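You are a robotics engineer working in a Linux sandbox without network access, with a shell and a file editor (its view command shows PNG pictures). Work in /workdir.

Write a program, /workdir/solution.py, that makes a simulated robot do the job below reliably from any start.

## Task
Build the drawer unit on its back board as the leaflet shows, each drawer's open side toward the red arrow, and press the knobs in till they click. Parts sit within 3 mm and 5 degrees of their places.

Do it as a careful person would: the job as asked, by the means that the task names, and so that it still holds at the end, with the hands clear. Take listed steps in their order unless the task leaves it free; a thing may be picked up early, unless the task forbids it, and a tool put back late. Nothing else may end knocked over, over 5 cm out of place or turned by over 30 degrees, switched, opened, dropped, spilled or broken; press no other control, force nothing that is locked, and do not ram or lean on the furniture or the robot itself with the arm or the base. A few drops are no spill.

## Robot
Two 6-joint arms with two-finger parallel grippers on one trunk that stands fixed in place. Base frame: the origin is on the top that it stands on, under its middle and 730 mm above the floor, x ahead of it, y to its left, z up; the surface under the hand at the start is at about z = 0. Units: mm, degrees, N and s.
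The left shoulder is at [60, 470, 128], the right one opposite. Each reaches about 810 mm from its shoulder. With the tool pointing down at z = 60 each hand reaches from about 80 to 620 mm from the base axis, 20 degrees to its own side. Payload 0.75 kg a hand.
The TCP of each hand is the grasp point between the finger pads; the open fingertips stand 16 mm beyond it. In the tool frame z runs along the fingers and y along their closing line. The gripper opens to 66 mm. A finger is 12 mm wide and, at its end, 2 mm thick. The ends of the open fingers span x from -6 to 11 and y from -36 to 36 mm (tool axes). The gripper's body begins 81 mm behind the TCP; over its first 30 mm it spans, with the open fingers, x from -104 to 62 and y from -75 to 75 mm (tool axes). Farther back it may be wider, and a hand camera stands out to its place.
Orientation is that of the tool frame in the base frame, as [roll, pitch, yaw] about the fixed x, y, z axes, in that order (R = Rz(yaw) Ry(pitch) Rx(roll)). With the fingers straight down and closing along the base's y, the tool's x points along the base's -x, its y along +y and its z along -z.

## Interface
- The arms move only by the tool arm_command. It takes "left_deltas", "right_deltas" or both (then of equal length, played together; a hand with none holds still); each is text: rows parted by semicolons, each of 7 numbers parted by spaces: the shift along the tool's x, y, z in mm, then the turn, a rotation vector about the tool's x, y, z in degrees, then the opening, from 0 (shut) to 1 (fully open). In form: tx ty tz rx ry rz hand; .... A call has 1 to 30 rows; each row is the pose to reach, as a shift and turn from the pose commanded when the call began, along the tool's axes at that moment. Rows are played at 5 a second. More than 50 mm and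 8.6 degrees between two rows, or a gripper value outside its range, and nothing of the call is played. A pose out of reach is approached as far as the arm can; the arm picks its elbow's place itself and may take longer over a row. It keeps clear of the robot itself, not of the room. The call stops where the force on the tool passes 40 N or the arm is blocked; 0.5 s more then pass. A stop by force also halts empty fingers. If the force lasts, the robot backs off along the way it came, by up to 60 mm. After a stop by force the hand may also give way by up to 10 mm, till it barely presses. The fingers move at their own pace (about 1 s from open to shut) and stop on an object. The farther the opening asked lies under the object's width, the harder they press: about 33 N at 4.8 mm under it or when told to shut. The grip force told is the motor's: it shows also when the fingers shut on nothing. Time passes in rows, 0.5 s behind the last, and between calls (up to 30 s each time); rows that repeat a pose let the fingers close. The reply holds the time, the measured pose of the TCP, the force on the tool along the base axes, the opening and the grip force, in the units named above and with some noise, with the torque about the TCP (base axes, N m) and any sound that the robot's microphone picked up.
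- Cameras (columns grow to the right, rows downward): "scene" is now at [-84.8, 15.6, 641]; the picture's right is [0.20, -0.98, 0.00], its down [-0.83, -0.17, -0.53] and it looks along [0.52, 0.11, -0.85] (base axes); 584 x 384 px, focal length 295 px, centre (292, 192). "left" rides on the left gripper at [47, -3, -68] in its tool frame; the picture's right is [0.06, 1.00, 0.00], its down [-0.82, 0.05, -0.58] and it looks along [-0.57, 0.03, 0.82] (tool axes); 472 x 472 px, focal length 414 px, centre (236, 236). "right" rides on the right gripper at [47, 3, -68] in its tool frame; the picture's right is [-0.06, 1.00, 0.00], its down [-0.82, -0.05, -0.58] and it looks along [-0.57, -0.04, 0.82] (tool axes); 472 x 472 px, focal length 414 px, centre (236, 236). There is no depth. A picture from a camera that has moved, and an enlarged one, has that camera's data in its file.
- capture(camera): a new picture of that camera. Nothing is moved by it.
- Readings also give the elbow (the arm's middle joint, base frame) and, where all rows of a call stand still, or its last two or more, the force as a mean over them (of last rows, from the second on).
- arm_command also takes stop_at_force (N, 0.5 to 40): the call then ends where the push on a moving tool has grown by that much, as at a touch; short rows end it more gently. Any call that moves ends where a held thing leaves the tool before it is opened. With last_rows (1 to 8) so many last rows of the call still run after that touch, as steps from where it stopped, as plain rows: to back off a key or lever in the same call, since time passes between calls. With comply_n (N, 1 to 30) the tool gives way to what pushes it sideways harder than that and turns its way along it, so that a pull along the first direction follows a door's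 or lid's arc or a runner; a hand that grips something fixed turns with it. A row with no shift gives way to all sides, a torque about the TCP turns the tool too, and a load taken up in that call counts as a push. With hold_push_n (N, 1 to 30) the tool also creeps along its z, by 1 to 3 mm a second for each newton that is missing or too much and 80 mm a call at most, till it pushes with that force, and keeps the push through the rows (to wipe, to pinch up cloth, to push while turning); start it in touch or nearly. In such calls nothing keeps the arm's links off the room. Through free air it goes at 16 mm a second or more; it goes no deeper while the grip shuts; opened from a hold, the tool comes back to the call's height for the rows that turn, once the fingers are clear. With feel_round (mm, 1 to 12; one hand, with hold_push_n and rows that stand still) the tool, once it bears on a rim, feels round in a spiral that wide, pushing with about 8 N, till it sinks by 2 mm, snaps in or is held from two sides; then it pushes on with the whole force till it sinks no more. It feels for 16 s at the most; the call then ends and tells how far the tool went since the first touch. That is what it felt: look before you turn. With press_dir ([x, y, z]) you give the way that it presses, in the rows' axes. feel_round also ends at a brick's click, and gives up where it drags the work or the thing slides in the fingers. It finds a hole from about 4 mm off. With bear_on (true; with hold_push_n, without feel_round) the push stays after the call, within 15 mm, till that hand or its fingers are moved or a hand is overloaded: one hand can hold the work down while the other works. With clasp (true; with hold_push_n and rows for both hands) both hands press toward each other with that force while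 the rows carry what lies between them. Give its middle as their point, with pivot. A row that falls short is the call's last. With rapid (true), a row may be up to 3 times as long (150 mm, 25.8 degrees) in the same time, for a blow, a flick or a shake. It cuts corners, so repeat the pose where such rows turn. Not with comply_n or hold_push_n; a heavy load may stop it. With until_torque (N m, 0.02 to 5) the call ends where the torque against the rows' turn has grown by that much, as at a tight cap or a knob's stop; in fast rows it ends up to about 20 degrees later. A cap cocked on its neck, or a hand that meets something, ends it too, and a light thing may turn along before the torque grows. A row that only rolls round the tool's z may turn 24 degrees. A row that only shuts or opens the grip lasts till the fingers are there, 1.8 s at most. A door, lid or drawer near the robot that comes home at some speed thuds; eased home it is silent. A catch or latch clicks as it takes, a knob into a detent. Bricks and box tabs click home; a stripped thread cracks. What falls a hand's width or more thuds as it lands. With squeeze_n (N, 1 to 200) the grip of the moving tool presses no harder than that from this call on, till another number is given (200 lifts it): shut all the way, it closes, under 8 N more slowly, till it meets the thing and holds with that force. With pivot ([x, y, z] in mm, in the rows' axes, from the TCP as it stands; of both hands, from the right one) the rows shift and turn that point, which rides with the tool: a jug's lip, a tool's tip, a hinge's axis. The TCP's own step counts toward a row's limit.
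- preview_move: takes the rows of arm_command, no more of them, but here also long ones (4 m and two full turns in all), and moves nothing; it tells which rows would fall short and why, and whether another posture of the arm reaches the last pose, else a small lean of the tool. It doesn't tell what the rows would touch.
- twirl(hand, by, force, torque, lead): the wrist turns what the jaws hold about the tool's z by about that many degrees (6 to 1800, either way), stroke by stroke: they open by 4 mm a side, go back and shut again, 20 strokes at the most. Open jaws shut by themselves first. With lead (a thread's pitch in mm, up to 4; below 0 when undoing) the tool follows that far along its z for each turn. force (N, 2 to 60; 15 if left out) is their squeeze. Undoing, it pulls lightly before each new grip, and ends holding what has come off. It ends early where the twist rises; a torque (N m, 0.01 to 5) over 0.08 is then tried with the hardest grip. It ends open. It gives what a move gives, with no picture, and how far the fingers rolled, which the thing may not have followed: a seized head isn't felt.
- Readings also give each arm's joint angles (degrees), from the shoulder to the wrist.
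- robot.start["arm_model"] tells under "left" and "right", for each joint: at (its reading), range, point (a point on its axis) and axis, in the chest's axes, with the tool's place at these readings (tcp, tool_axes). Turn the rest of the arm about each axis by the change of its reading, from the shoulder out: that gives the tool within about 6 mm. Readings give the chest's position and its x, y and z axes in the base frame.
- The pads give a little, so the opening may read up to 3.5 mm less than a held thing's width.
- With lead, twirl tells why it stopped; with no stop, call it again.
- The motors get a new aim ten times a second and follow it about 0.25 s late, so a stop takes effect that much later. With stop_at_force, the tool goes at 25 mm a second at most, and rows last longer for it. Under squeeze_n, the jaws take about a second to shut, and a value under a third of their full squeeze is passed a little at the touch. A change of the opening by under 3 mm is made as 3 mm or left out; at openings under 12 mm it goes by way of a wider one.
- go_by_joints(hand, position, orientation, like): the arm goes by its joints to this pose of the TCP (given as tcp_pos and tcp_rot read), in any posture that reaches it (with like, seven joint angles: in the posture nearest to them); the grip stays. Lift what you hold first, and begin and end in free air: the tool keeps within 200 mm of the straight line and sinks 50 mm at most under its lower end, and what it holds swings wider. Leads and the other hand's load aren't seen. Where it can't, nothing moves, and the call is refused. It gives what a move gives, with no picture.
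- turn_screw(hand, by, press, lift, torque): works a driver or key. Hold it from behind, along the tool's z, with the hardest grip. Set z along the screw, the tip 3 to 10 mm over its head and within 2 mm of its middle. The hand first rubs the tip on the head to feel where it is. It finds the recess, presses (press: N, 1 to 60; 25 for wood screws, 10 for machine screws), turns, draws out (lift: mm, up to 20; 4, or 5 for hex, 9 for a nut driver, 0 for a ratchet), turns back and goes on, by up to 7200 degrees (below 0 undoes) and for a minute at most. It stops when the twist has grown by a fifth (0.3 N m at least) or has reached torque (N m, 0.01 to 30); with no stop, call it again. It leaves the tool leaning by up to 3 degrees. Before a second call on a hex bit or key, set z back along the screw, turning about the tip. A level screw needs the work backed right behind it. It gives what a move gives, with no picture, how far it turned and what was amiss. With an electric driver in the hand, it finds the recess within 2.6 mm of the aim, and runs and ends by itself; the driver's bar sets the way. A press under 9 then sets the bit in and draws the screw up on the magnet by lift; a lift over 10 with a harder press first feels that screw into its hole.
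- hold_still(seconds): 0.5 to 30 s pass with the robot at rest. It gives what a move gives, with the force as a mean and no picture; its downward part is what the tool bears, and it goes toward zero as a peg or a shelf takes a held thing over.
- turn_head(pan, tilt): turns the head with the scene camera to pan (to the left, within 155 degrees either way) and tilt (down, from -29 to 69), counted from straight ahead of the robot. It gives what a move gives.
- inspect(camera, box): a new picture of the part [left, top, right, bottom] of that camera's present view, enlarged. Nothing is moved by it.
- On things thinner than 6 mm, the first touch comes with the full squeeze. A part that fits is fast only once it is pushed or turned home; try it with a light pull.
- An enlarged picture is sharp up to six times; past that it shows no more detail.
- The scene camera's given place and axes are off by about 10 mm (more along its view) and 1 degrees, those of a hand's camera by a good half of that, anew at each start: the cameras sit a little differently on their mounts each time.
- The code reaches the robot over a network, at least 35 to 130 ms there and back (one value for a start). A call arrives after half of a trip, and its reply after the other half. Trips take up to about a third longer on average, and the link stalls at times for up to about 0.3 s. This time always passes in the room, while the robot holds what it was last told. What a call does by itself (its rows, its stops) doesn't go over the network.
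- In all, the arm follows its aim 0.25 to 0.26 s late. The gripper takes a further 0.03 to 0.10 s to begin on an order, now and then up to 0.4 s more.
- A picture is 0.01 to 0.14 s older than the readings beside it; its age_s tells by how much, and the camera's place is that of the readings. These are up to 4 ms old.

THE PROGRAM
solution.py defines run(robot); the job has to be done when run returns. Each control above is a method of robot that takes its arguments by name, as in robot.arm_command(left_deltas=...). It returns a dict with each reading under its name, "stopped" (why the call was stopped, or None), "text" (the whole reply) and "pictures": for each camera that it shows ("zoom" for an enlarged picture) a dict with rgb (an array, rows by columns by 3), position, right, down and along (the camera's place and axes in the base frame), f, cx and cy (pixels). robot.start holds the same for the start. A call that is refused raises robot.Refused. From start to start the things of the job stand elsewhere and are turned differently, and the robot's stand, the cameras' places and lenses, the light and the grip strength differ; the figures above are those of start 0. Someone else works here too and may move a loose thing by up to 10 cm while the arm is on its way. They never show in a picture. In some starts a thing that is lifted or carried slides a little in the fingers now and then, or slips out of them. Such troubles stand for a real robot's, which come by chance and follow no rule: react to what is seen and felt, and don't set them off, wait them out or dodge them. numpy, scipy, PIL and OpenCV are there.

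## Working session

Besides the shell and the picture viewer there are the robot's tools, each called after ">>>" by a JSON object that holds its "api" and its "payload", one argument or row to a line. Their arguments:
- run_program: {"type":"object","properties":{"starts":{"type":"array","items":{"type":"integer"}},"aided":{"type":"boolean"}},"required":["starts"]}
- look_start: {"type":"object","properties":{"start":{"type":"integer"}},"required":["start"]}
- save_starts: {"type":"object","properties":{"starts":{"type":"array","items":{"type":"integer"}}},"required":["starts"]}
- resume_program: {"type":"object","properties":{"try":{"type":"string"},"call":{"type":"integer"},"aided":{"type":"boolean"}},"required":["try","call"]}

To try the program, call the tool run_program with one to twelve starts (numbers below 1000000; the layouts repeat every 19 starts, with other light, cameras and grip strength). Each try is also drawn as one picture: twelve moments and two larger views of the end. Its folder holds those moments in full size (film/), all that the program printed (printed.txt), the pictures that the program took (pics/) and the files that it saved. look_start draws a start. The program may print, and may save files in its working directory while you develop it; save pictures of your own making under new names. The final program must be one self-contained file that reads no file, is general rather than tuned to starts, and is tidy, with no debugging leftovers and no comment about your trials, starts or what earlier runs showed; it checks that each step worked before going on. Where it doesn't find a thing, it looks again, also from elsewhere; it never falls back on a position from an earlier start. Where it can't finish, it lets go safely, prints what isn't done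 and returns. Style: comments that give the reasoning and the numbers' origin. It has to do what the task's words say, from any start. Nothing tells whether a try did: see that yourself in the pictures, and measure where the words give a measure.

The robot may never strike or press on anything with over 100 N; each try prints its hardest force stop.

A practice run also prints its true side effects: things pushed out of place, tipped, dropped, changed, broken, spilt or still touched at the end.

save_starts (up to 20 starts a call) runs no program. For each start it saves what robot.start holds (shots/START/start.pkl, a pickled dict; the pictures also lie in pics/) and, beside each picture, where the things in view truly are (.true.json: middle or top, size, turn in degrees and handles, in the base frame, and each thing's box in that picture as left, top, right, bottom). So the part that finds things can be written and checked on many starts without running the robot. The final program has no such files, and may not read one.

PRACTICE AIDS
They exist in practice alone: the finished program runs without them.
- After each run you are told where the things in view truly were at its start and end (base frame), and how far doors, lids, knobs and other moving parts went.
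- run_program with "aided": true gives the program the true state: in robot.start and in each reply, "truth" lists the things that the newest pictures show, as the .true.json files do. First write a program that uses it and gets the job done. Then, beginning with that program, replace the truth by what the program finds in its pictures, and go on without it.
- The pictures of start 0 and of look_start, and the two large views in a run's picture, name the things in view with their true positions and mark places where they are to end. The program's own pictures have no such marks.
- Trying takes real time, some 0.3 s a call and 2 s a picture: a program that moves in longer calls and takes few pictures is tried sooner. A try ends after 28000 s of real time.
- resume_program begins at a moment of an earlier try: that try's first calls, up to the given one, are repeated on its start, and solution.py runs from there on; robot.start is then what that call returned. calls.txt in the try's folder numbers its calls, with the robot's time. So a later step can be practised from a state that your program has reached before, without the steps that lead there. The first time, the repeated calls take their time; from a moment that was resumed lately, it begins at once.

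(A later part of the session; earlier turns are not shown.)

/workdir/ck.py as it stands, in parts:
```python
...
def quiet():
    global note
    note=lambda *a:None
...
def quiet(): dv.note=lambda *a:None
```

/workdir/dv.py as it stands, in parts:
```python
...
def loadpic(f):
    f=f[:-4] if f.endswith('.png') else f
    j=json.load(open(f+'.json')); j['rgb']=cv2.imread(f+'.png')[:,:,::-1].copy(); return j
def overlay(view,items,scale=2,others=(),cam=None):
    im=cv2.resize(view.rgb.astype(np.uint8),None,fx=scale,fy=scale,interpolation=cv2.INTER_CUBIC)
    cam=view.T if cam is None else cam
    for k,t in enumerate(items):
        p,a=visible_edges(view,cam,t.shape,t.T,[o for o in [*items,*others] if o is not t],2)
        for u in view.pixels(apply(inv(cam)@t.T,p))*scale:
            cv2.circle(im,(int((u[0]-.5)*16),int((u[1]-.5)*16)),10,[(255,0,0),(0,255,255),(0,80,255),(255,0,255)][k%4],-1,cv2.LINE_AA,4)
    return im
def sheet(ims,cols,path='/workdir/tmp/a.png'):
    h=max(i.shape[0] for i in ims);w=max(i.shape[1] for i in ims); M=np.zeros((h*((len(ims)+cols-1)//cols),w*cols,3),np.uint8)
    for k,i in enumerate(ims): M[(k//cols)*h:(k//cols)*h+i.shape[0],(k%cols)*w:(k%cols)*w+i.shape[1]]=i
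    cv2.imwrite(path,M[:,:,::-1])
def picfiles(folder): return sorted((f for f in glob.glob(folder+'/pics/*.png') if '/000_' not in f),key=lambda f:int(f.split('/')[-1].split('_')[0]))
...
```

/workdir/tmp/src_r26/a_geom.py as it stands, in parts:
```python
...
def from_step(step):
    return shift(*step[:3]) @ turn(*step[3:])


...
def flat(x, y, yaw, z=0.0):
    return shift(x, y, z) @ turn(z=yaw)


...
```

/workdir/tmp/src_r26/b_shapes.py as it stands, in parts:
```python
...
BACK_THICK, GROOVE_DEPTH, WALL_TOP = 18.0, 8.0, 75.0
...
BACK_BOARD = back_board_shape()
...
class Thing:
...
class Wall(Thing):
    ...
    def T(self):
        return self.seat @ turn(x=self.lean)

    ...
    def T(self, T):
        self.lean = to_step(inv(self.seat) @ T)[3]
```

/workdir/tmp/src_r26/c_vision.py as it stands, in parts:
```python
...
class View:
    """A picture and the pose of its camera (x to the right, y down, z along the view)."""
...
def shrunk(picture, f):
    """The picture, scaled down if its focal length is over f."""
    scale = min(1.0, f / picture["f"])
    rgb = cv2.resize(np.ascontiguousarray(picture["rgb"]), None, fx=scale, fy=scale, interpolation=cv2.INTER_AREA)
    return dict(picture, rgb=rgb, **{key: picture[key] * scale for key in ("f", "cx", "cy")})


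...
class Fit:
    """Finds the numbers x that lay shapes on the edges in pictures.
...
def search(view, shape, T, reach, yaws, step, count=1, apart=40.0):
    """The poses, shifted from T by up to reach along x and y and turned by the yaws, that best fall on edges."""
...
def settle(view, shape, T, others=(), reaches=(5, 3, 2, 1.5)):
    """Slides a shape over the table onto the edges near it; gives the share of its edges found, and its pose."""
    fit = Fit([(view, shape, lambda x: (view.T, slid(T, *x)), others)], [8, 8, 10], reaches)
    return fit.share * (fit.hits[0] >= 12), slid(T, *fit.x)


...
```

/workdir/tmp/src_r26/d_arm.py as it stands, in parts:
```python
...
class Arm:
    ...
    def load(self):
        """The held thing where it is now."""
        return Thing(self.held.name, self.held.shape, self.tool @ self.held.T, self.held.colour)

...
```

```bash
cd /workdir && python3 dg.py 26 2>&1 | sed 's/.*| D([a-z0-9>]*) i\.*//' | cut -c1-400; cat runs/026_start55/notes.txt; ls runs/026_start55/pics
```

```text
 | K(r50) i.
   T[the unit or the held part isn't where it should be @632] i.P | K(r50) i.P | K(l45) i.P | K(r50) i.F0+ i.P | K(r15) i.P | K(r20>) | K(r45) i.P
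 | K(r45) i.P | K(r45) i.P | K(r15) i.F0+ i.P | K(r15>) | K(l45) i.P | K(r20>)
   T[the right arm stopped: stopped in row 3 (right hand): the held thing left t @629] | K(r20>) | K(r45) !! | K(r20>) | K(r45) i.P | K:none
   T[no knob is within reach @717] | K:none !! | K:none !! | K:none !! | K(r>)
   T[a knob isn't where it was @779] | K:none
   T[no knob is within reach @795] | K:none !!
 | K(l45) i.P | K(r40) i.P | K(r15) i.F0+ i.pP | K(r>) | K(l15) i.P | K(r>) | K(r40) i.P | K(r25) i.P
== 50 | S(l) i. | S(l) i. | C(l) i...... | C(l) i...... | L(l) i...... | Sh(l) i..F1+ i.....
 | K(l45)
   T[the left arm stopped: stopped in row 4 (left hand): the held thing left the @584] | K(r15)
   T[a knob isn't where it was @632] | K(r5) i.P | K(l30) i.P | K(r15>) | K(l45) i.P | K(r15>)
   T[the right arm stopped: stopped in row 6 (right hand): the held thing left t @768] | K(r15>) | K(l45) i.P | K(r45>) | K(l45)
   T[the left arm stopped: stopped in row 7 (left hand): the held thing left the @847] | K(l20) i.pP | K(r20>) | K(l45) i.P
 | K(r50) i.P | K(r>) | K(r40) i.P | K(r>) | K(l45) i.P | K(r15) i.P | K(r20>) | K(r45) i.P | K(r20>) | K(r40) i.P
 | K(r45) i.P | K(r45) i.P | K(r45) i.P | K(r>) | K(l45) i.P | K(r15>) | K(l45) i.F0+ i.P | K(r15>) | K(l45)
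   T[a knob isn't where it was @800] | K(l50) i.P
== 54 draw | S(l) i. | S(l) i. | C(l) i...... | C(l10) i...... | L(l) i...... | Sh(l) i..... i
 | K(r40) i.F0+ i.F0+ i.F0+ i.pp
   T[the knob isn't in its place @716] | K(r40) i.F0+ i
   T[the knob can't be brought to its place @775]
   T[there is no room to set the knob down @777] !! !! !! !!  
== 55 
back board 0.60 [347.78 163.37] -90.10 [ -3.48 -16.99  25.7   -1.25   0.11  -0.66]
back board 0.13 [350.22 122.79] -86.95 [ 1.03  2.3   1.39  0.14 -0.12  0.22]
back board 0.29 [347.21 210.14] -89.89 [  2.65   0.45 -21.07   0.43   0.38  -0.87]
Traceback (most recent call last):
  File "solution.py", line 2470, in run
    try: go(robot)
         ~~^^^^^^^
  File "solution.py", line 2476, in go
    job=Job(robot); job.prepare(); checkpoint(robot,'ready',job); rest(robot,job)
                    ~~~~~~~~~~~^^
  File "solution.py", line 1555, in prepare
    self.find_back_board()
    ~~~~~~~~~~~~~~~~~~~~^^
  File "solution.py", line 1577, in find_back_board
    raise Trouble("the back board isn't to be seen")
<run_path>.Trouble: the back board isn't to be seen

000_left.json
000_left.png
000_right.json
000_right.png
000_scene.json
000_scene.png
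005_scene.json
005_scene.png
006_zoom.json
006_zoom.png
007_zoom.json
007_zoom.png
008_zoom.json
008_zoom.png
```

View /workdir/runs/026_start50/film.png

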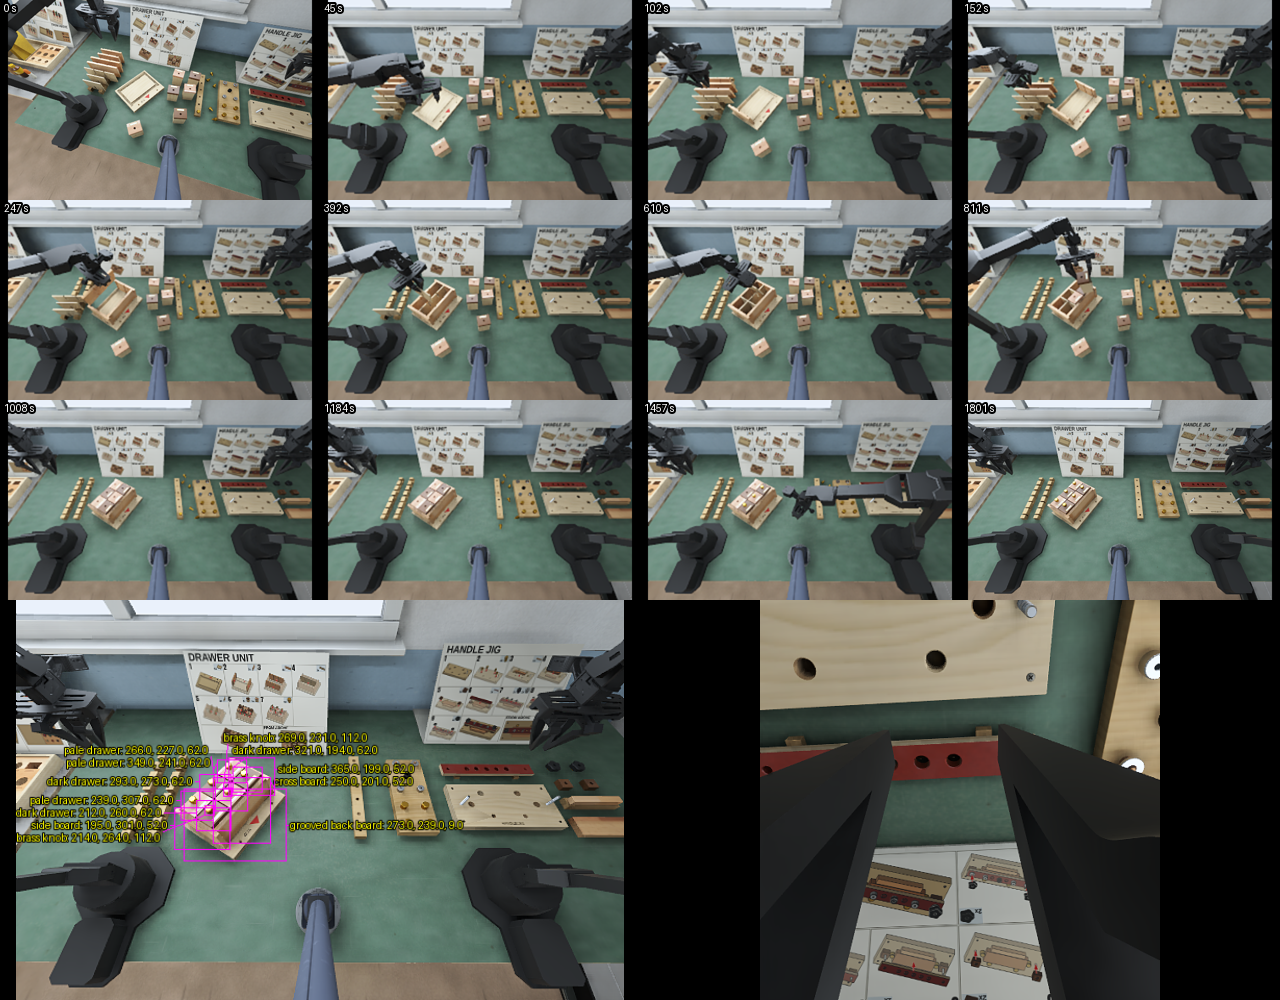

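```bash
cd /workdir && python3 - <<'EOF'
import pickle,numpy as np
log=pickle.load(open('runs/026_start50/calls.pkl','rb'))
for n,name,k,r in log:
    if 1000<r.get('t',0)<1200 and name=='arm_command' and 'right_deltas' in k: print(n,round(r['t']),r['right_tcp_pos'],r['right_tcp_rot'],r['right_contact_force'],r['stopped'])
EOF
grep -n "brass\|  knob\|TROUBLE\|^plan knob" runs/026_start50/notes.txt | cut -c1-330; head -8 runs/026_start50/notes.txt
```

```text
572 1013 [476.7, -187.2, 93.5] [178.7, -0.4, -147.3] [7.6, 5.0, 2.3] None
574 1016 [386.0, -212.2, 92.8] [179.0, -0.4, -143.5] [-2.7, -1.3, -3.0] None
576 1020 [232.8, -207.6, 92.1] [179.2, -0.6, -125.4] [2.7, 1.4, -1.4] None
578 1027 [296.3, -467.8, 263.2] [178.8, -0.4, 179.5] [2.6, 0.5, 4.0] None
591 1054 [475.0, -187.0, 92.7] [178.9, -0.4, -147.4] [-4.7, -2.7, -2.1] None
593 1057 [385.4, -211.0, 92.6] [178.9, -0.7, -143.1] [-2.6, -1.7, -3.8] None
595 1061 [231.3, -207.7, 91.5] [178.9, -0.6, -125.4] [0.1, 1.4, -2.5] None
597 1067 [522.8, -518.1, 93.7] [179.1, -0.6, 172.9] [4.6, 0.2, 1.8] None
599 1070 [295.6, -466.9, 262.2] [178.7, -0.6, 179.4] [1.4, 0.5, -0.7] None
623 1102 [137.3, -144.1, 90.9] [179.0, -0.9, -105.5] [0.7, 0.2, -2.4] None
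625 1105 [209.0, -178.9, 91.7] [179.0, -0.4, -119.0] [-1.2, -2.3, -3.2] None
627 1109 [314.0, -173.5, 92.8] [178.9, -0.6, -132.6] [1.0, 0.6, -0.7] None
629 1115 [186.7, -133.1, 202.3] [179.7, 1.2, -7.9] [3.4, 7.9, 4.1] None
631 1123 [266.5, -165.3, 66.3] [179.0, -15.9, -129.2] [2.7, 2.9, -0.5] None
633 1125 [266.6, -165.4, 66.1] [179.0, -15.8, -129.3] [3.0, 4.5, 0.2] None
634 1127 [273.3, -155.9, 112.6] [178.9, -15.8, -129.1] [1.7, 4.7, 0.9] None
635 1131 [296.5, -466.3, 262.1] [179.1, -0.8, 179.4] [0.9, 1.3, 0.2] None
639 1136 [477.1, -187.6, 92.9] [178.7, -0.6, -147.2] [6.0, 4.4, 1.4] None
641 1140 [386.4, -210.6, 92.0] [179.0, -0.7, -143.2] [-3.0, -1.8, -3.0] None
643 1143 [289.3, -198.2, 92.0] [178.9, -0.6, -132.6] [-1.6, -0.7, -0.8] None
645 1147 [180.0, -235.8, 90.8] [179.0, -0.6, -119.3] [0.5, -0.2, -1.1] None
647 1153 [559.3, -526.8, 95.3] [179.2, -0.3, 172.7] [2.3, 1.1, 1.3] None
649 1157 [295.9, -465.5, 262.2] [178.8, -0.6, 179.5] [-0.1, 0.3, -2.0] None
673 1188 [137.2, -143.9, 92.1] [178.9, -0.9, -105.6] [-2.8, -6.2, -3.3] None
675 1193 [319.5, -177.6, 70.5] [179.3, 3.9, -161.4] [2.5, 3.3, -1.2] None
677 1196 [322.5, -177.3, 20.5] [179.4, 3.4, -161.1] [-3.2, -2.6, -2.8] None
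678 1198 [322.3, -177.5, 20.6] [179.5, 3.3, -161.1] [2.2, 2.1, 0.3] None
679 1199 [321.8, -177.9, 41.9] [179.4, 3.2, -161.1] [-0.6, 0.6, -7.4] None
472:TROUBLE the unit or the held part isn't where it should be t 469.80 call 272
940:brass [[499.0, -163.0], [443.0, -144.0], [408.0, -184.0], [247.0, -173.0], [214.0, -109.0], [193.0, -199.0], [499.0, -163.0], [460.0, 528.0], [436.0, 456.0], [444.0, -145.0], [417.0, 531.0], [407.0, -185.0], [381.0, 454.0], [376.0, 527.0], [334.0, 523.0], [334.0, 457.0], [293.0, 458.0], [247.0, -173.0], [250.0, 457.0], [213.
941:  knob [ 459.79 -158.02    9.  ] [-0.75  0.66  0.  ] 0.70
942:  knob [ 488.19 -171.51    9.  ] [0.94 0.35 0.  ] 0.67
943:  knob [ 426.45 -194.19    9.  ] [-0.91  0.42  0.  ] 0.48
944:  knob [ 205.63 -106.27   10.  ] [0. 0. 1.] 0.85
945:  knob [ 239.89 -186.49    9.  ] [0.62 0.78 0.  ] 0.71
946:  knob [ 189.49 -185.02    9.  ] [ 0.32 -0.95  0.  ] 0.70
947:  knob [202.12 -94.29   9.  ] [1. 0. 0.] 0.48
948:plan knob None 5.91 ('left', array([ 205.63, -106.27,   10.  ]), 45, 18, False) t 1019.70 call 577
953:TROUBLE the left arm stopped: stopped in row 4 (left hand): the held thing left the tool; the commanded pose is now the measured one t 1040.00 call 584
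956:brass [[499.0, -163.0], [443.0, -144.0], [408.0, -184.0], [247.0, -173.0], [193.0, -199.0], [547.0, -517.0], [499.0, -163.0], [456.0, 456.0], [460.0, 528.0], [444.0, -145.0], [418.0, 527.0], [419.0, 458.0], [408.0, -184.0], [380.0, 527.0], [377.0, 456.0], [333.0, 522.0], [334.0, 457.0], [293.0, 458.0], [248.0, -172.0], [249.
957:  knob [ 459.89 -158.07    9.  ] [-0.75  0.67  0.  ] 0.69
958:  knob [ 488.31 -171.47    9.  ] [0.94 0.35 0.  ] 0.68
959:  knob [ 427.29 -193.31    9.  ] [-0.92  0.38  0.  ] 0.72
960:  knob [ 240.06 -186.61    9.  ] [0.62 0.79 0.  ] 0.72
961:  knob [ 189.6  -185.11    9.  ] [ 0.32 -0.95  0.  ] 0.67
962:  knob [ 130.04 -102.34    3.37] [ 0.94 -0.07  0.34] 0.65
963:plan knob None 11.72 ('right', array([ 240.06, -186.61,    9.  ]), 15, 18, False) t 1115.40 call 630
970:TROUBLE a knob isn't where it was t 1123.10 call 632
973:brass [[499.0, -163.0], [443.0, -144.0], [408.0, -184.0], [309.0, -167.0], [193.0, -199.0], [583.0, -527.0], [499.0, -163.0], [460.0, 528.0], [459.0, 457.0], [443.0, -145.0], [418.0, 528.0], [419.0, 458.0], [408.0, -185.0], [376.0, 456.0], [377.0, 528.0], [334.0, 523.0], [334.0, 457.0], [309.0, -167.0], [293.0, 458.0], [250.
974:  knob [ 488.17 -171.4     9.  ] [0.94 0.34 0.  ] 0.66
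975:  knob [ 459.78 -158.05    9.  ] [-0.74  0.67  0.  ] 0.64
976:  knob [ 427.1  -193.55    9.  ] [-0.92  0.39  0.  ] 0.75
977:  knob [ 298.51 -174.33    3.37] [0.88 0.33 0.34] 0.66
978:  knob [ 189.67 -184.71    9.  ] [ 0.32 -0.95  0.  ] 0.66
979:  knob [ 129.11 -101.6     3.37] [ 0.94 -0.07  0.34] 0.65
980:plan knob None 11.75 ('right', array([ 298.51, -174.33,    3.37]), 5, 18, False) t 1187.80 call 674
1013:plan knob None 25.84 ('left', array([ 129.11, -101.6 ,    3.37]), 30, 18, False) t 1225.20 call 696
1046:plan knob None 53.41 ('right', array([ 189.67, -184.71,    9.  ]), 15, 18, array([238.74,  -6.5 ,   9.  ])) t 1282.20 call 721
1066:plan knob None 6.68 ('left', array([237.45,  -7.45,   9.  ]), 45, 18, False) t 1330.40 call 735
1103:plan knob None 50.78 ('right', array([ 488.17, -171.4 ,    9.  ]), 15, 18, array([243.5 , -11.26,   9.  ])) t 1387.00 call 761
1108:TROUBLE the right arm stopped: stopped in row 6 (right hand): the held thing left the tool; the commanded pose is now the measured one t 1415.20 call 768
1111:brass [[497.0, -163.0], [443.0, -144.0], [408.0, -184.0], [497.0, -163.0], [460.0, 529.0], [437.0, 457.0], [444.0, -145.0], [418.0, 528.0], [408.0, -184.0], [376.0, 528.0], [376.0, 457.0], [333.0, 522.0], [334.0, 457.0], [293.0, 458.0], [249.0, 456.0], [209.0, 457.0], [222.0, -141.0], [332.0, -141.0], [442.0, -142.0], [206.
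1112:  knob [ 485.98 -171.2     9.  ] [0.93 0.36 0.  ] 0.71
1113:  knob [ 459.74 -158.      9.  ] [-0.75  0.67  0.  ] 0.67
1114:  knob [ 426.83 -193.7     9.  ] [-0.92  0.4   0.  ] 0.64
1115:plan knob None 50.33 ('right', array([ 485.98, -171.2 ,    9.  ]), 15, 18, array([208.5 , -11.26,   9.  ])) t 1427.40 call 776
1135:plan knob None 2.10 ('left', array([208.68, -12.5 ,   9.  ]), 45, 18, False) t 1463.80 call 789
1180:plan knob None 57.91 ('right', array([ 426.83, -193.7 ,    9.  ]), 45, 18, array([97.,  0.,  9.])) t 1524.50 call 822
1204:plan knob None 8.40 ('left', array([95.65, -1.92,  9.  ]), 45, 18, False) t 1583.70 call 838
1213:TROUBLE the left arm stopped: stopped in row 7 (left hand): the held thing left the tool; the commanded pose is now the measured one t 1609.70 call 847
1216:brass [[443.0, -144.0], [173.0, 51.0], [455.0, 456.0], [460.0, 528.0], [444.0, -146.0], [430.0, 300.0], [418.0, 528.0], [419.0, 458.0], [380.0, 456.0], [381.0, 528.0], [333.0, 523.0], [335.0, 458.0], [293.0, 458.0], [249.0, 455.0], [209.0, 457.0], [169.0, 50.0], [222.0, -141.0], [332.0, -141.0], [442.0, -142.0], [206.0, -10
1217:  knob [ 459.36 -157.67    9.  ] [-0.75  0.67  0.  ] 0.65
1218:  knob [181.4   58.79   9.  ] [-0.71 -0.7   0.  ] 0.69
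1219:plan knob None 32.65 ('left', array([181.4 ,  58.79,   9.  ]), 20, 18, False) t 1633.40 call 857
1261:plan knob None 59.37 ('right', array([ 459.36, -157.67,    9.  ]), 20, 18, array([203.74,  -6.5 ,   9.  ])) t 1679.70 call 884
1281:plan knob None 2.10 ('left', array([203.21,  -7.06,   9.  ]), 45, 18, False) t 1732.40 call 900
back board 0.97 [273.84 255.88] 148.76 [-6.79  4.13 15.43  0.14  0.08 -0.09]
rack 0.95 [328.81 494.13] -0.12
leaflet 0.99 [500.68 193.81] -0.89
tray 0.96 [ 326.89 -266.34] -0.14
strip 0.90 [ 332.49 -106.39] -0.15
  front 0.82 [271.12  47.73]
  front 1.00 [386.57  40.61]
  front 0.81 [147.81 -11.72]
```

```bash
cd /workdir && python3 - <<'EOF'
import cv2,glob,numpy as np
ims=[cv2.imread(f) for f in ['runs/026_start%d/pics/005_scene.png'%s for s in (38,40,49,50,51,53,54,55)]]
ims=[cv2.resize(i,None,fx=1.3,fy=1.3,interpolation=cv2.INTER_CUBIC) for i in ims]
cv2.imwrite('tmp/a.png',np.vstack([np.hstack(ims[k:k+2]) for k in range(0,8,2)]))
EOF
```

```text
(no output)
```

View /workdir/tmp/a.png

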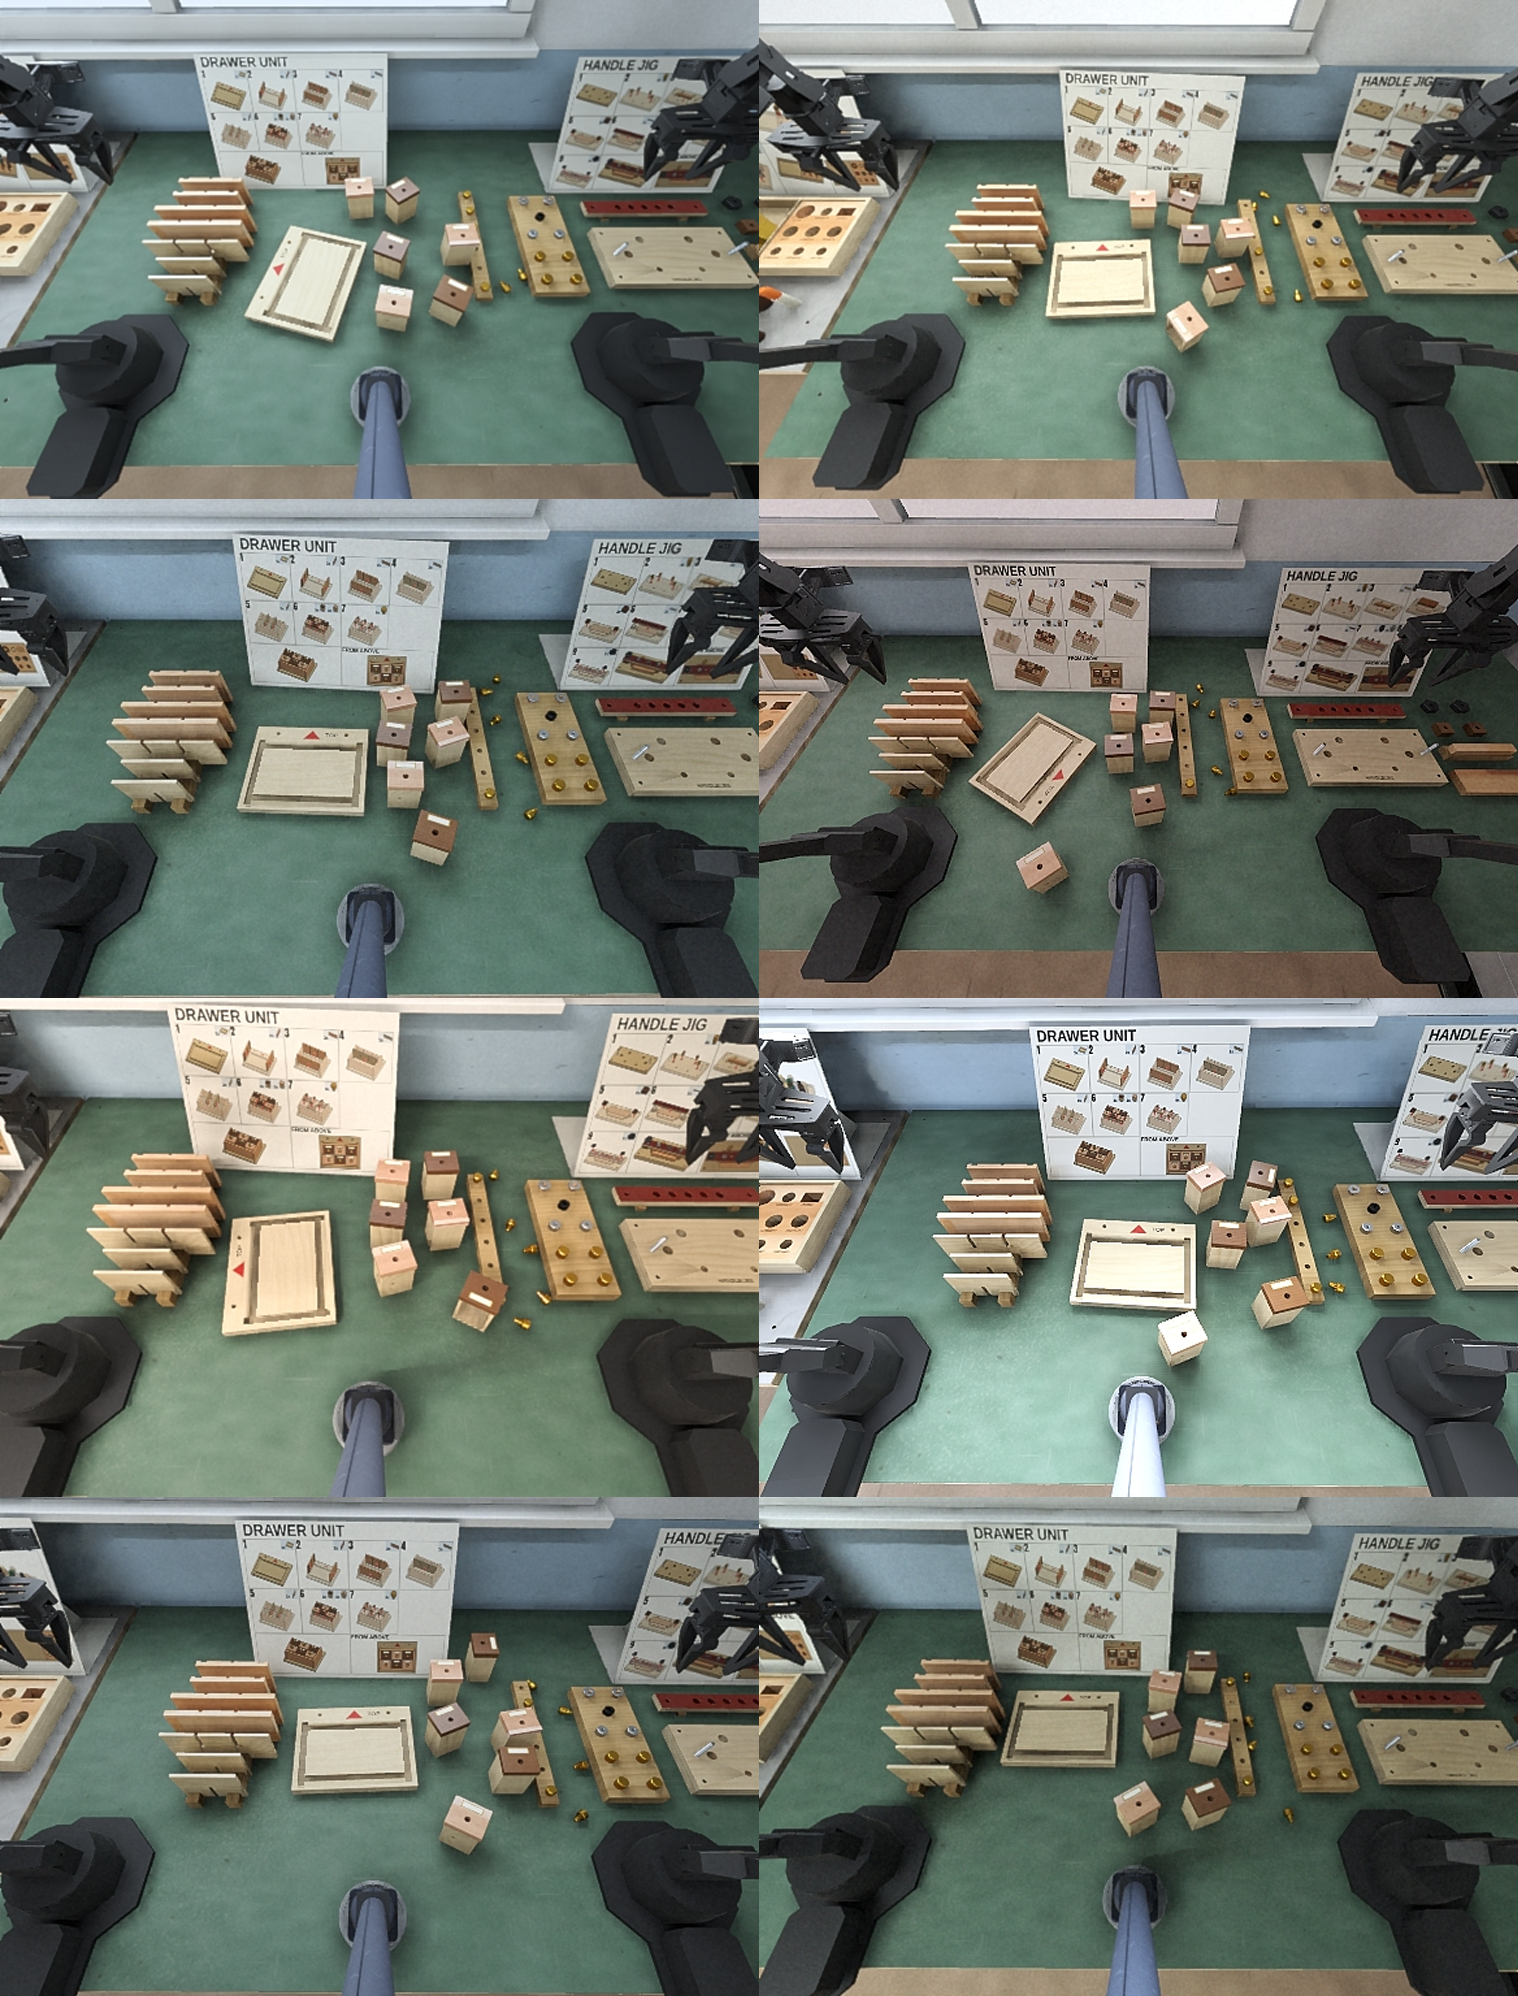

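```bash
cd /workdir && cat > t24.py <<'EOF'
from dv import *
quiet()
f='runs/026_start55/pics/'
scene=View(loadpic(f+'005_scene'))
Ts=search(scene, BACK_BOARD, flat(290, 50, 0, BACK_THICK), (240, 380), np.arange(0, 360, 6), 7, count=3)
view=View(shrunk(loadpic(f+'006_zoom'),1100),scene.T)
T0=Ts[0]; T=settle(view, BACK_BOARD, T0, reaches=(16, 12, 8, 5))[1]
print(T0[:3,3],T[:3,3])
ims=[overlay(view,[Thing('',BACK_BOARD,T)],2)]
fit = Fit([(view, BACK_BOARD, lambda x: (view.T @ from_step(x), T), ())], [10, 10, 20, 1.5, 1.5, 1.5],(10, 7, 4, 2.5, 1.5))
print(fit.share,fit.x)
view.T=view.T@from_step(fit.x)
ims+=[overlay(view,[Thing('',BACK_BOARD,T)],2)]
sheet(ims,2)
EOF
export OMP_NUM_THREADS=1 OPENBLAS_NUM_THREADS=1; python3 t24.py; sed -n 12,60p dv.py; grep -h "^back board" runs/02[3-6]*/notes.txt
```

```text
        p,a=visible_edges(view,cam,t.shape,t.T,[o for o in [*items,*others] if o is not t],2)
        for u in view.pixels(apply(inv(cam)@t.T,p))*scale:
            cv2.circle(im,(int((u[0]-.5)*16),int((u[1]-.5)*16)),10,[(255,0,0),(0,255,255),(0,80,255),(255,0,255)][k%4],-1,cv2.LINE_AA,4)
    return im
def sheet(ims,cols,path='/workdir/tmp/a.png'):
    h=max(i.shape[0] for i in ims);w=max(i.shape[1] for i in ims); M=np.zeros((h*((len(ims)+cols-1)//cols),w*cols,3),np.uint8)
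    for k,i in enumerate(ims): M[(k//cols)*h:(k//cols)*h+i.shape[0],(k%cols)*w:(k%cols)*w+i.shape[1]]=i
    cv2.imwrite(path,M[:,:,::-1])
def picfiles(folder): return sorted((f for f in glob.glob(folder+'/pics/*.png') if '/000_' not in f),key=lambda f:int(f.split('/')[-1].split('_')[0]))
class Replay:
    """Gives back the replies of a run, whatever is asked."""
    class Refused(Exception): pass
    def __init__(s,folder):
        s.folder=folder; s.log=pickle.load(open(folder+'/calls.pkl','rb')); s.k=0
        n=int(folder.rstrip('/').split('start')[-1])
        if os.path.exists(folder+'/start.pkl'): s.start=pickle.load(open(folder+'/start.pkl','rb'))
        else: s.start=pickle.load(open(f'/workdir/shots/{n}/start.pkl','rb'))
        s.files=picfiles(folder); s.p=0
    def __getattr__(s,name):
        def g(**k):
            n,nm,kk,r=s.log[s.k]; s.k+=1; assert nm==name,(n,nm,name)
            r=dict(r)
            if name in('capture','inspect'):
                r['pictures']={kk['camera'] if name=='capture' else 'zoom':loadpic(s.files[s.p])}; s.p+=1
            return r
        return g
import os
def note(*a):
    print(*[('%.2f' % x if isinstance(x, float) else x) for x in a])
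def pics_at(folder,calls,size=420,cols=4,kinds=('capture','inspect')):
    """A sheet of the last pictures taken at or before these calls."""
    log=pickle.load(open(folder+'/calls.pkl','rb')); files=picfiles(folder)
    taken=[(c[0],c[1],f) for c,f in zip([c for c in log if c[1] in('capture','inspect')],files)]; ims=[]
    for n in calls:
        for kind in kinds:
            m,_,f=[t for t in taken if t[0]<=n and t[1]==kind][-1]
            im=cv2.imread(f)[:,:,::-1]; s=size/max(im.shape[:2]); im=np.ascontiguousarray(cv2.resize(im,None,fx=s,fy=s,interpolation=cv2.INTER_AREA if s<1 else cv2.INTER_CUBIC))
            cv2.putText(im,'%s:%d'%(folder[-3:],m),(5,20),0,0.6,(255,0,0),2); ims.append(im)
    return ims
back board 0.97 [224.75 152.56] -173.37 [-1.09  2.76 -0.47  0.23  0.1  -0.  ]
back board 0.83 [301.94 127.89] -93.25 [ 4.85  6.89  2.52  0.51 -0.4   0.12]
back board 1.00 [204.41  31.58] 3.70 [  9.52 -11.45  -3.5   -0.88  -0.72   0.18]
back board 0.99 [300.51  88.54] -172.77 [12.78 -2.62  8.53 -0.32 -1.05  0.47]
back board 0.90 [282.35 108.15] -4.48 [ -7.67   6.38 -11.64   0.69   0.73  -0.27]
back board 0.98 [246.51 109.71] 6.17 [ 10.18  -1.64 -12.18   0.08  -0.56   0.09]
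back board 0.97 [270.63 129.82] -174.22 [ 5.79  1.99 -2.46  0.16 -0.41  0.18]
back board 0.93 [208.41  82.61] -13.07 [-10.85   3.78  -1.38   0.36   0.85  -0.35]
back board 0.96 [243.3  132.54] -174.21 [10.32 -4.19 -2.85 -0.32 -0.76  0.19]
back board 0.94 [306.54 125.62] -75.80 [-2.81 -2.7  12.13 -0.27  0.1  -0.03]
back board 1.00 [204.41  31.58] 3.70 [  9.52 -11.45  -3.5   -0.88  -0.72   0.18]
back board 0.97 [305.71 107.7 ] -172.79 [-6.35 -6.28 21.54 -0.82  0.33  0.16]
back board 0.90 [282.35 108.15] -4.48 [ -7.67   6.39 -11.64   0.69   0.73  -0.27]
back board 0.89 [269.18 114.85] -3.39 [-6.1   1.81 -1.81  0.18  0.48 -0.19]
back board 0.97 [226.45 120.09] -15.92 [  9.14   1.09 -13.59   0.09  -0.42   0.51]
back board 0.94 [292.9  237.36] 148.49 [ 10.35 -13.36  -7.82  -1.    -0.54   0.11]
back board 0.95 [228.96  97.48] -87.86 [-1.5   5.44  5.65  0.39  0.06 -0.02]
back board 0.97 [215.92  99.95] -1.46 [-3.69 -7.42 -6.02 -0.51  0.37 -0.12]
back board 0.96 [235.99 136.36] -15.25 [-0.1   6.29 -3.46  0.54  0.07  0.08]
back board 0.93 [227.07  82.55] -87.88 [ 0.24  6.46 -4.05  0.56  0.02  0.06]
back board 0.87 [252.45 142.99] -91.80 [-4.18 13.49  8.62  1.05  0.23 -0.09]
back board 0.97 [273.84 255.88] 148.76 [-6.79  4.13 15.43  0.14  0.08 -0.09]
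back board 0.89 [268.93 167.21] 6.69 [-7.78  0.42  4.09  0.03  0.5  -0.21]
back board 0.92 [266.49   7.28] -94.09 [  5.07  -4.77 -16.33  -0.24  -0.55   0.36]
back board 0.94 [297.03  46.87] -87.94 [-6.99  2.81 -8.06  0.25  0.58 -0.02]
back board 0.60 [347.78 163.37] -90.10 [ -3.48 -16.99  25.7   -1.25   0.11  -0.66]
back board 0.13 [350.22 122.79] -86.95 [ 1.03  2.3   1.39  0.14 -0.12  0.22]
back board 0.29 [347.21 210.14] -89.89 [  2.65   0.45 -21.07   0.43   0.38  -0.87]Traceback (most recent call last):
  File "/workdir/t24.py", line 2, in <module>
    quiet()
    ^^^^^
NameError: name 'quiet' is not defined. Did you mean: 'quit'?
```

View /workdir/tmp/a.png

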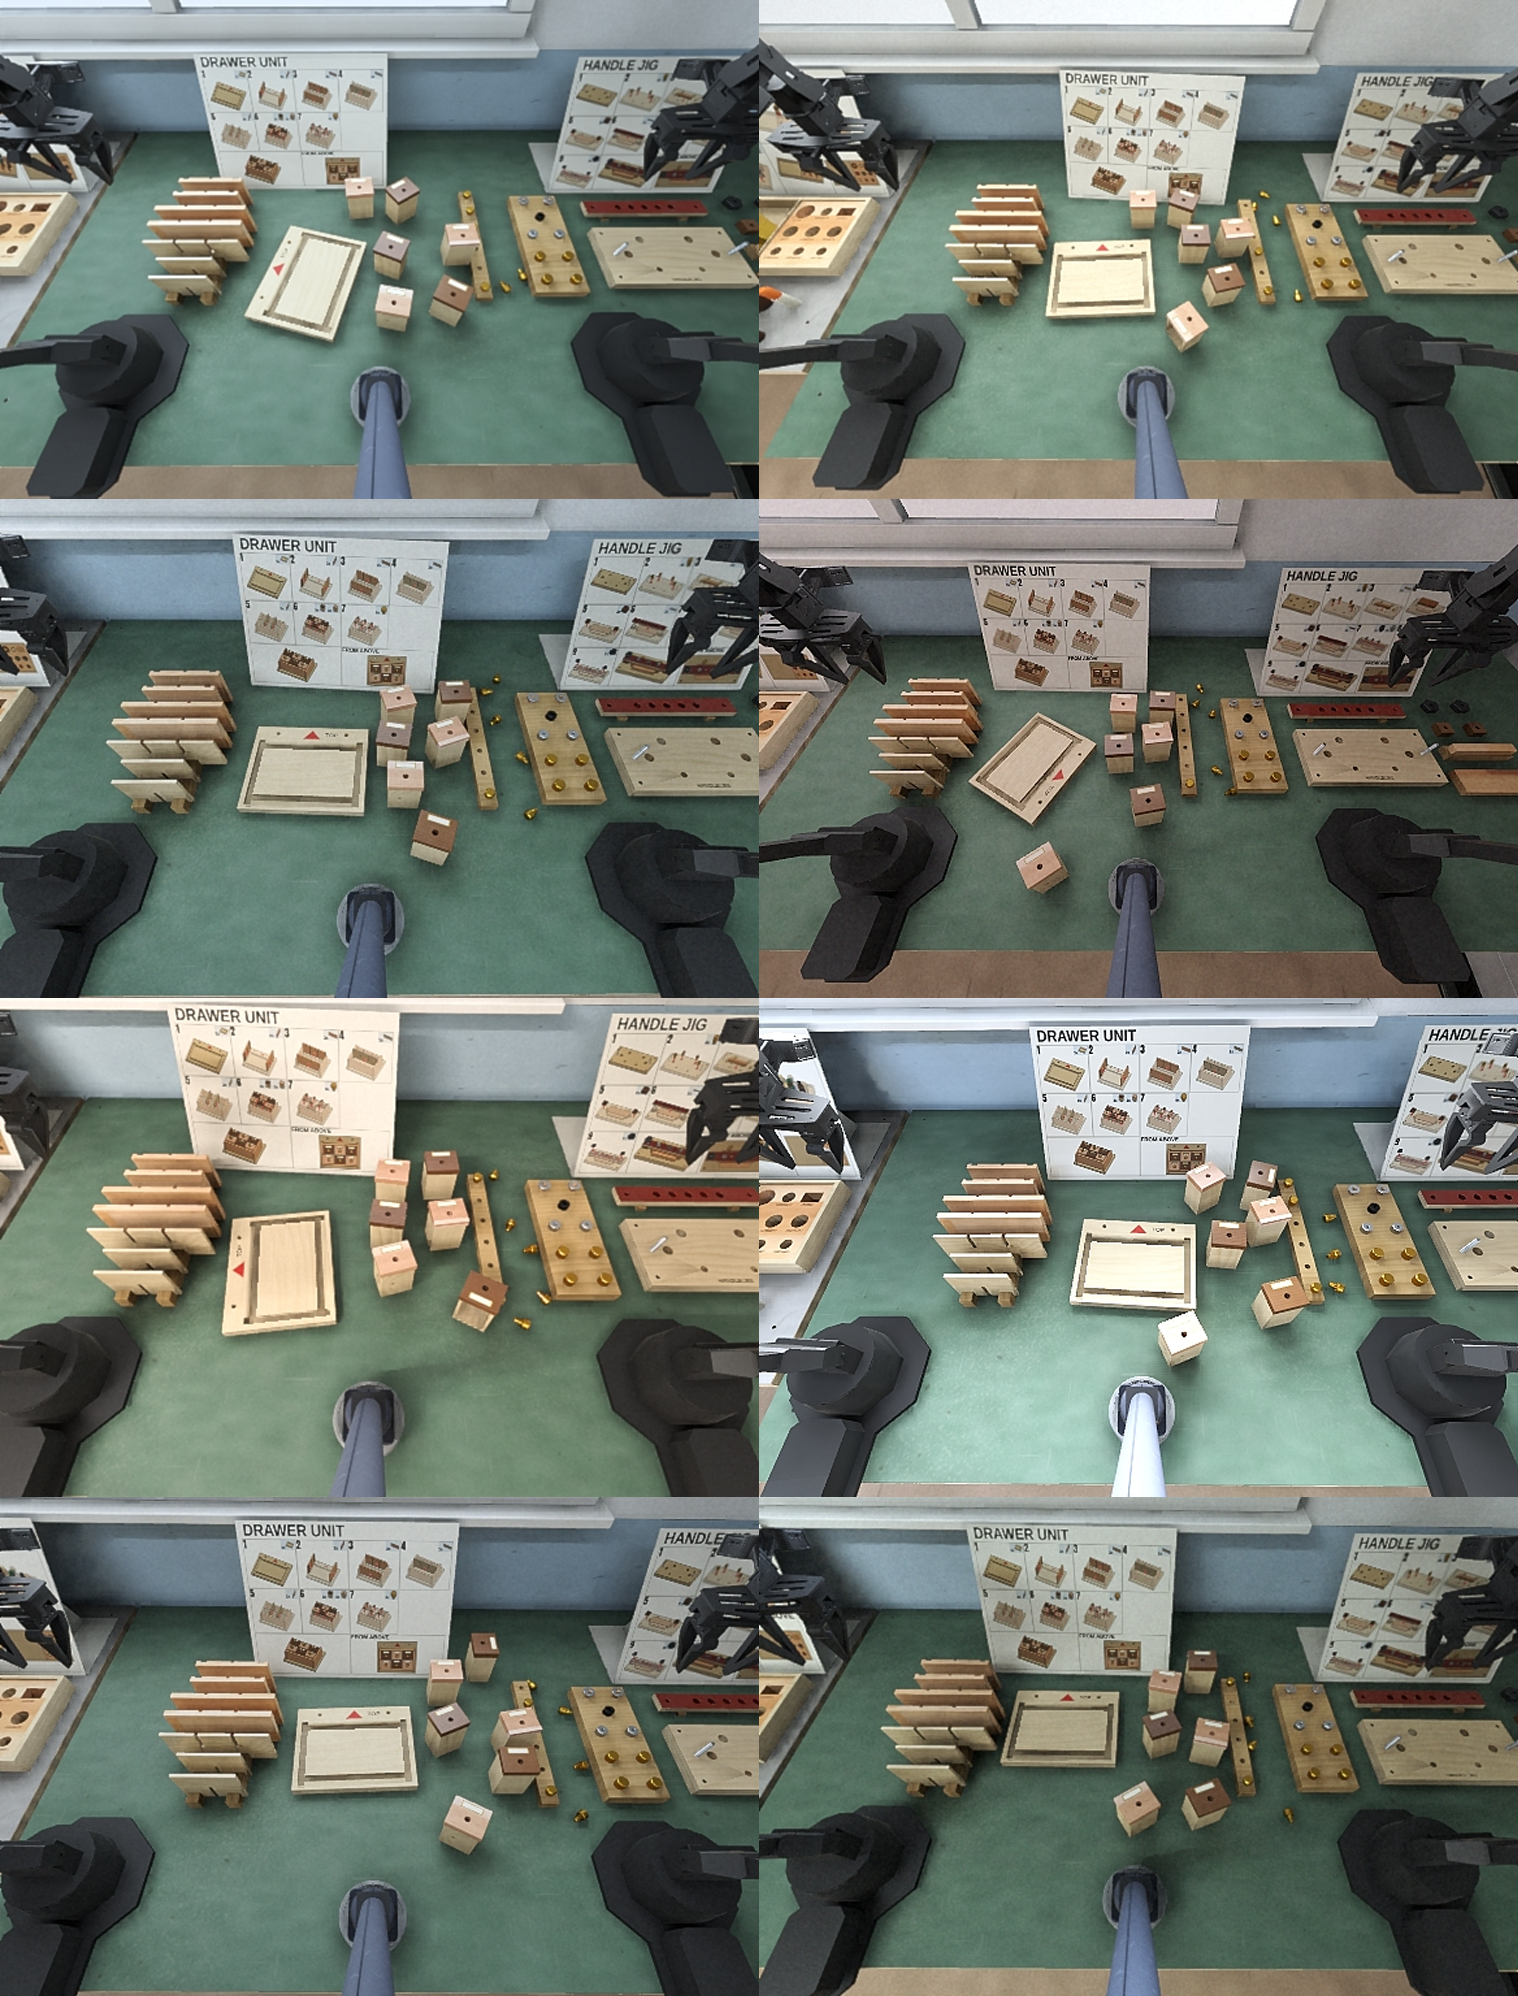

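```bash
cd /workdir && sed -i '/^quiet()/d; s/,2)\]/,1.3)]/' t24.py && export OMP_NUM_THREADS=1 OPENBLAS_NUM_THREADS=1; python3 t24.py && python3 -c "
import cv2;print(cv2.imread('/workdir/tmp/a.png').shape)"
```

```text
[351. 167.  18.] [347.78 163.37  18.  ]
0.6003223207091055 [ -3.48 -16.99  25.7   -1.25   0.11  -0.66]
(429, 1306, 3)
```

View /workdir/tmp/a.png

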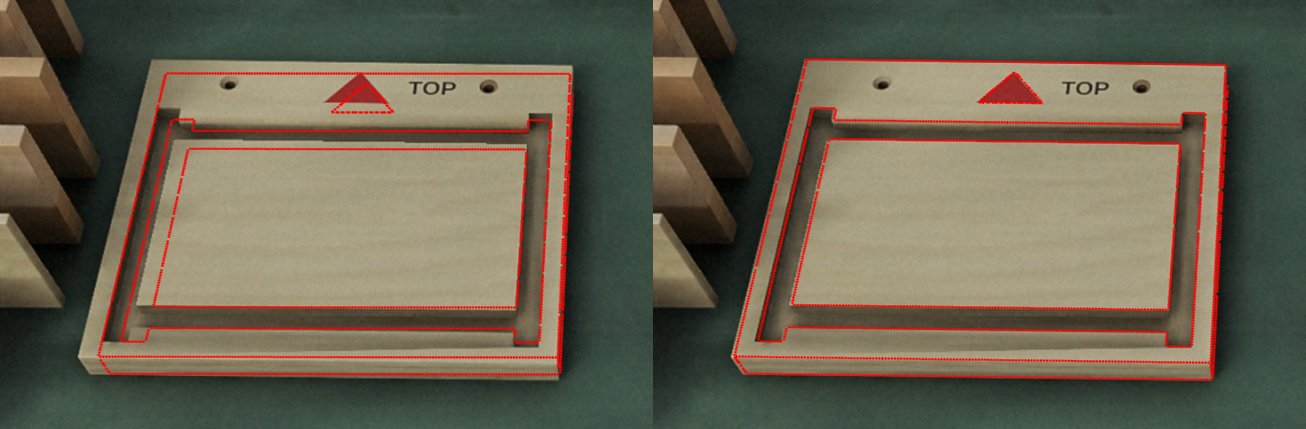

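```bash
cd /workdir && cat > t25.py <<'EOF'
from dv import *
def nz(rgb):
    g=rgb.astype(np.float32); d=g-cv2.GaussianBlur(g,(0,0),1.0); return 1.48*np.median(abs(d))
for f in sorted(glob.glob('runs/02[36]*')+glob.glob('runs/021*')):
    p=loadpic(f+'/pics/006_zoom'); s=loadpic(f+'/pics/005_scene')
    sh=[l.split()[2] for l in open(f+'/notes.txt') if l.startswith('back board')][0]
    out=[]
    for side in('left','right'):
        fs=[x for x in picfiles(f) if x.endswith(side+'.png')][::12]
        out.append(np.percentile([np.percentile(cv2.imread(x).mean(2),97) for x in fs],[10,50,90]).round() if fs else None)
    zs=[x for x in picfiles(f) if x.endswith('zoom.png')][::12]
    print(f[5:],sh,'scene p97',np.percentile(s['rgb'].mean(2),97).round(),'zoom',np.percentile(p['rgb'].mean(2),97).round(),'noise %.1f %.1f'%(nz(p['rgb']),nz(shrunk(p,1100)['rgb'])),np.percentile([np.percentile(cv2.imread(x).mean(2),97) for x in zs],[10,50,90]).round(),*out)
EOF
export OMP_NUM_THREADS=1 OPENBLAS_NUM_THREADS=1; python3 t25.py
```

```text
021_start20 0.97 scene p97 226.0 zoom 224.0 noise 0.8 0.8 [164. 230. 240.] [150. 182. 202.] [147. 157. 241.]
021_start22 0.94 scene p97 252.0 zoom 255.0 noise 1.7 1.7 [251. 254. 254.] [220. 236. 249.] [187. 213. 214.]
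021_start24 0.94 scene p97 210.0 zoom 199.0 noise 0.8 0.8 [159. 193. 200.] [163. 176. 193.] [248. 248. 248.]
021_start26 0.83 scene p97 252.0 zoom 242.0 noise 0.8 0.7 [194. 240. 254.] [218. 230. 250.] [176. 232. 245.]
021_start33 1.00 scene p97 226.0 zoom 203.0 noise 1.8 1.8 [201. 211. 229.] [150. 173. 196.] [167. 242. 252.]
021_start37 0.98 scene p97 223.0 zoom 207.0 noise 1.2 1.2 [183. 196. 206.] [167. 181. 193.] [190. 211. 230.]
023_start20 0.97 scene p97 226.0 zoom 224.0 noise 0.8 0.8 [221. 234. 242.] [171. 201. 221.] [146. 212. 246.]
023_start26 0.83 scene p97 252.0 zoom 242.0 noise 0.8 0.7 [227. 251. 254.] [218. 229. 250.] [172. 208. 243.]
023_start33 1.00 scene p97 226.0 zoom 203.0 noise 1.8 1.8 [205. 205. 220.] [137. 172. 174.] [253. 253. 253.]
023_start42 0.99 scene p97 216.0 zoom 226.0 noise 1.4 1.4 [203. 211. 227.] [183. 201. 221.] [193. 210. 227.]
023_start44 0.90 scene p97 215.0 zoom 223.0 noise 1.2 1.2 [210. 223. 229.] [231. 231. 231.] [239. 239. 239.]
023_start46 0.98 scene p97 189.0 zoom 179.0 noise 2.0 2.0 [170. 180. 186.] [154. 183. 193.] [120. 149. 187.]
023_start47 0.97 scene p97 170.0 zoom 152.0 noise 1.2 1.2 [143. 152. 166.] [138. 155. 174.] [144. 185. 208.]
023_start48 0.93 scene p97 202.0 zoom 212.0 noise 1.1 1.1 [190. 202. 211.] [182. 216. 230.] [159. 180. 210.]
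026_start38 0.96 scene p97 225.0 zoom 226.0 noise 0.8 0.8 [202. 213. 223.] [209. 229. 250.] [188. 214. 229.]
026_start40 0.93 scene p97 242.0 zoom 234.0 noise 1.4 1.1 [222. 236. 244.] [201. 211. 227.] [180. 194. 211.]
026_start49 0.87 scene p97 202.0 zoom 192.0 noise 1.9 1.4 [185. 197. 201.] [185. 195. 213.] [191. 212. 230.]
026_start50 0.97 scene p97 195.0 zoom 186.0 noise 2.2 2.2 [160. 177. 182.] [176. 205. 222.] [146. 186. 221.]
026_start51 0.89 scene p97 241.0 zoom 222.0 noise 1.3 1.3 [207. 213. 222.] [170. 192. 203.] [187. 217. 231.]
026_start53 0.92 scene p97 248.0 zoom 250.0 noise 0.8 0.7 [237. 254. 255.] [197. 220. 231.] [192. 208. 221.]
026_start54 0.94 scene p97 203.0 zoom 197.0 noise 1.5 1.2 [192. 199. 205.] [202. 212. 237.] [189. 204. 215.]
026_start55 0.60 scene p97 188.0 zoom 158.0 noise 1.9 1.5 [158. 158. 158.] None None
```

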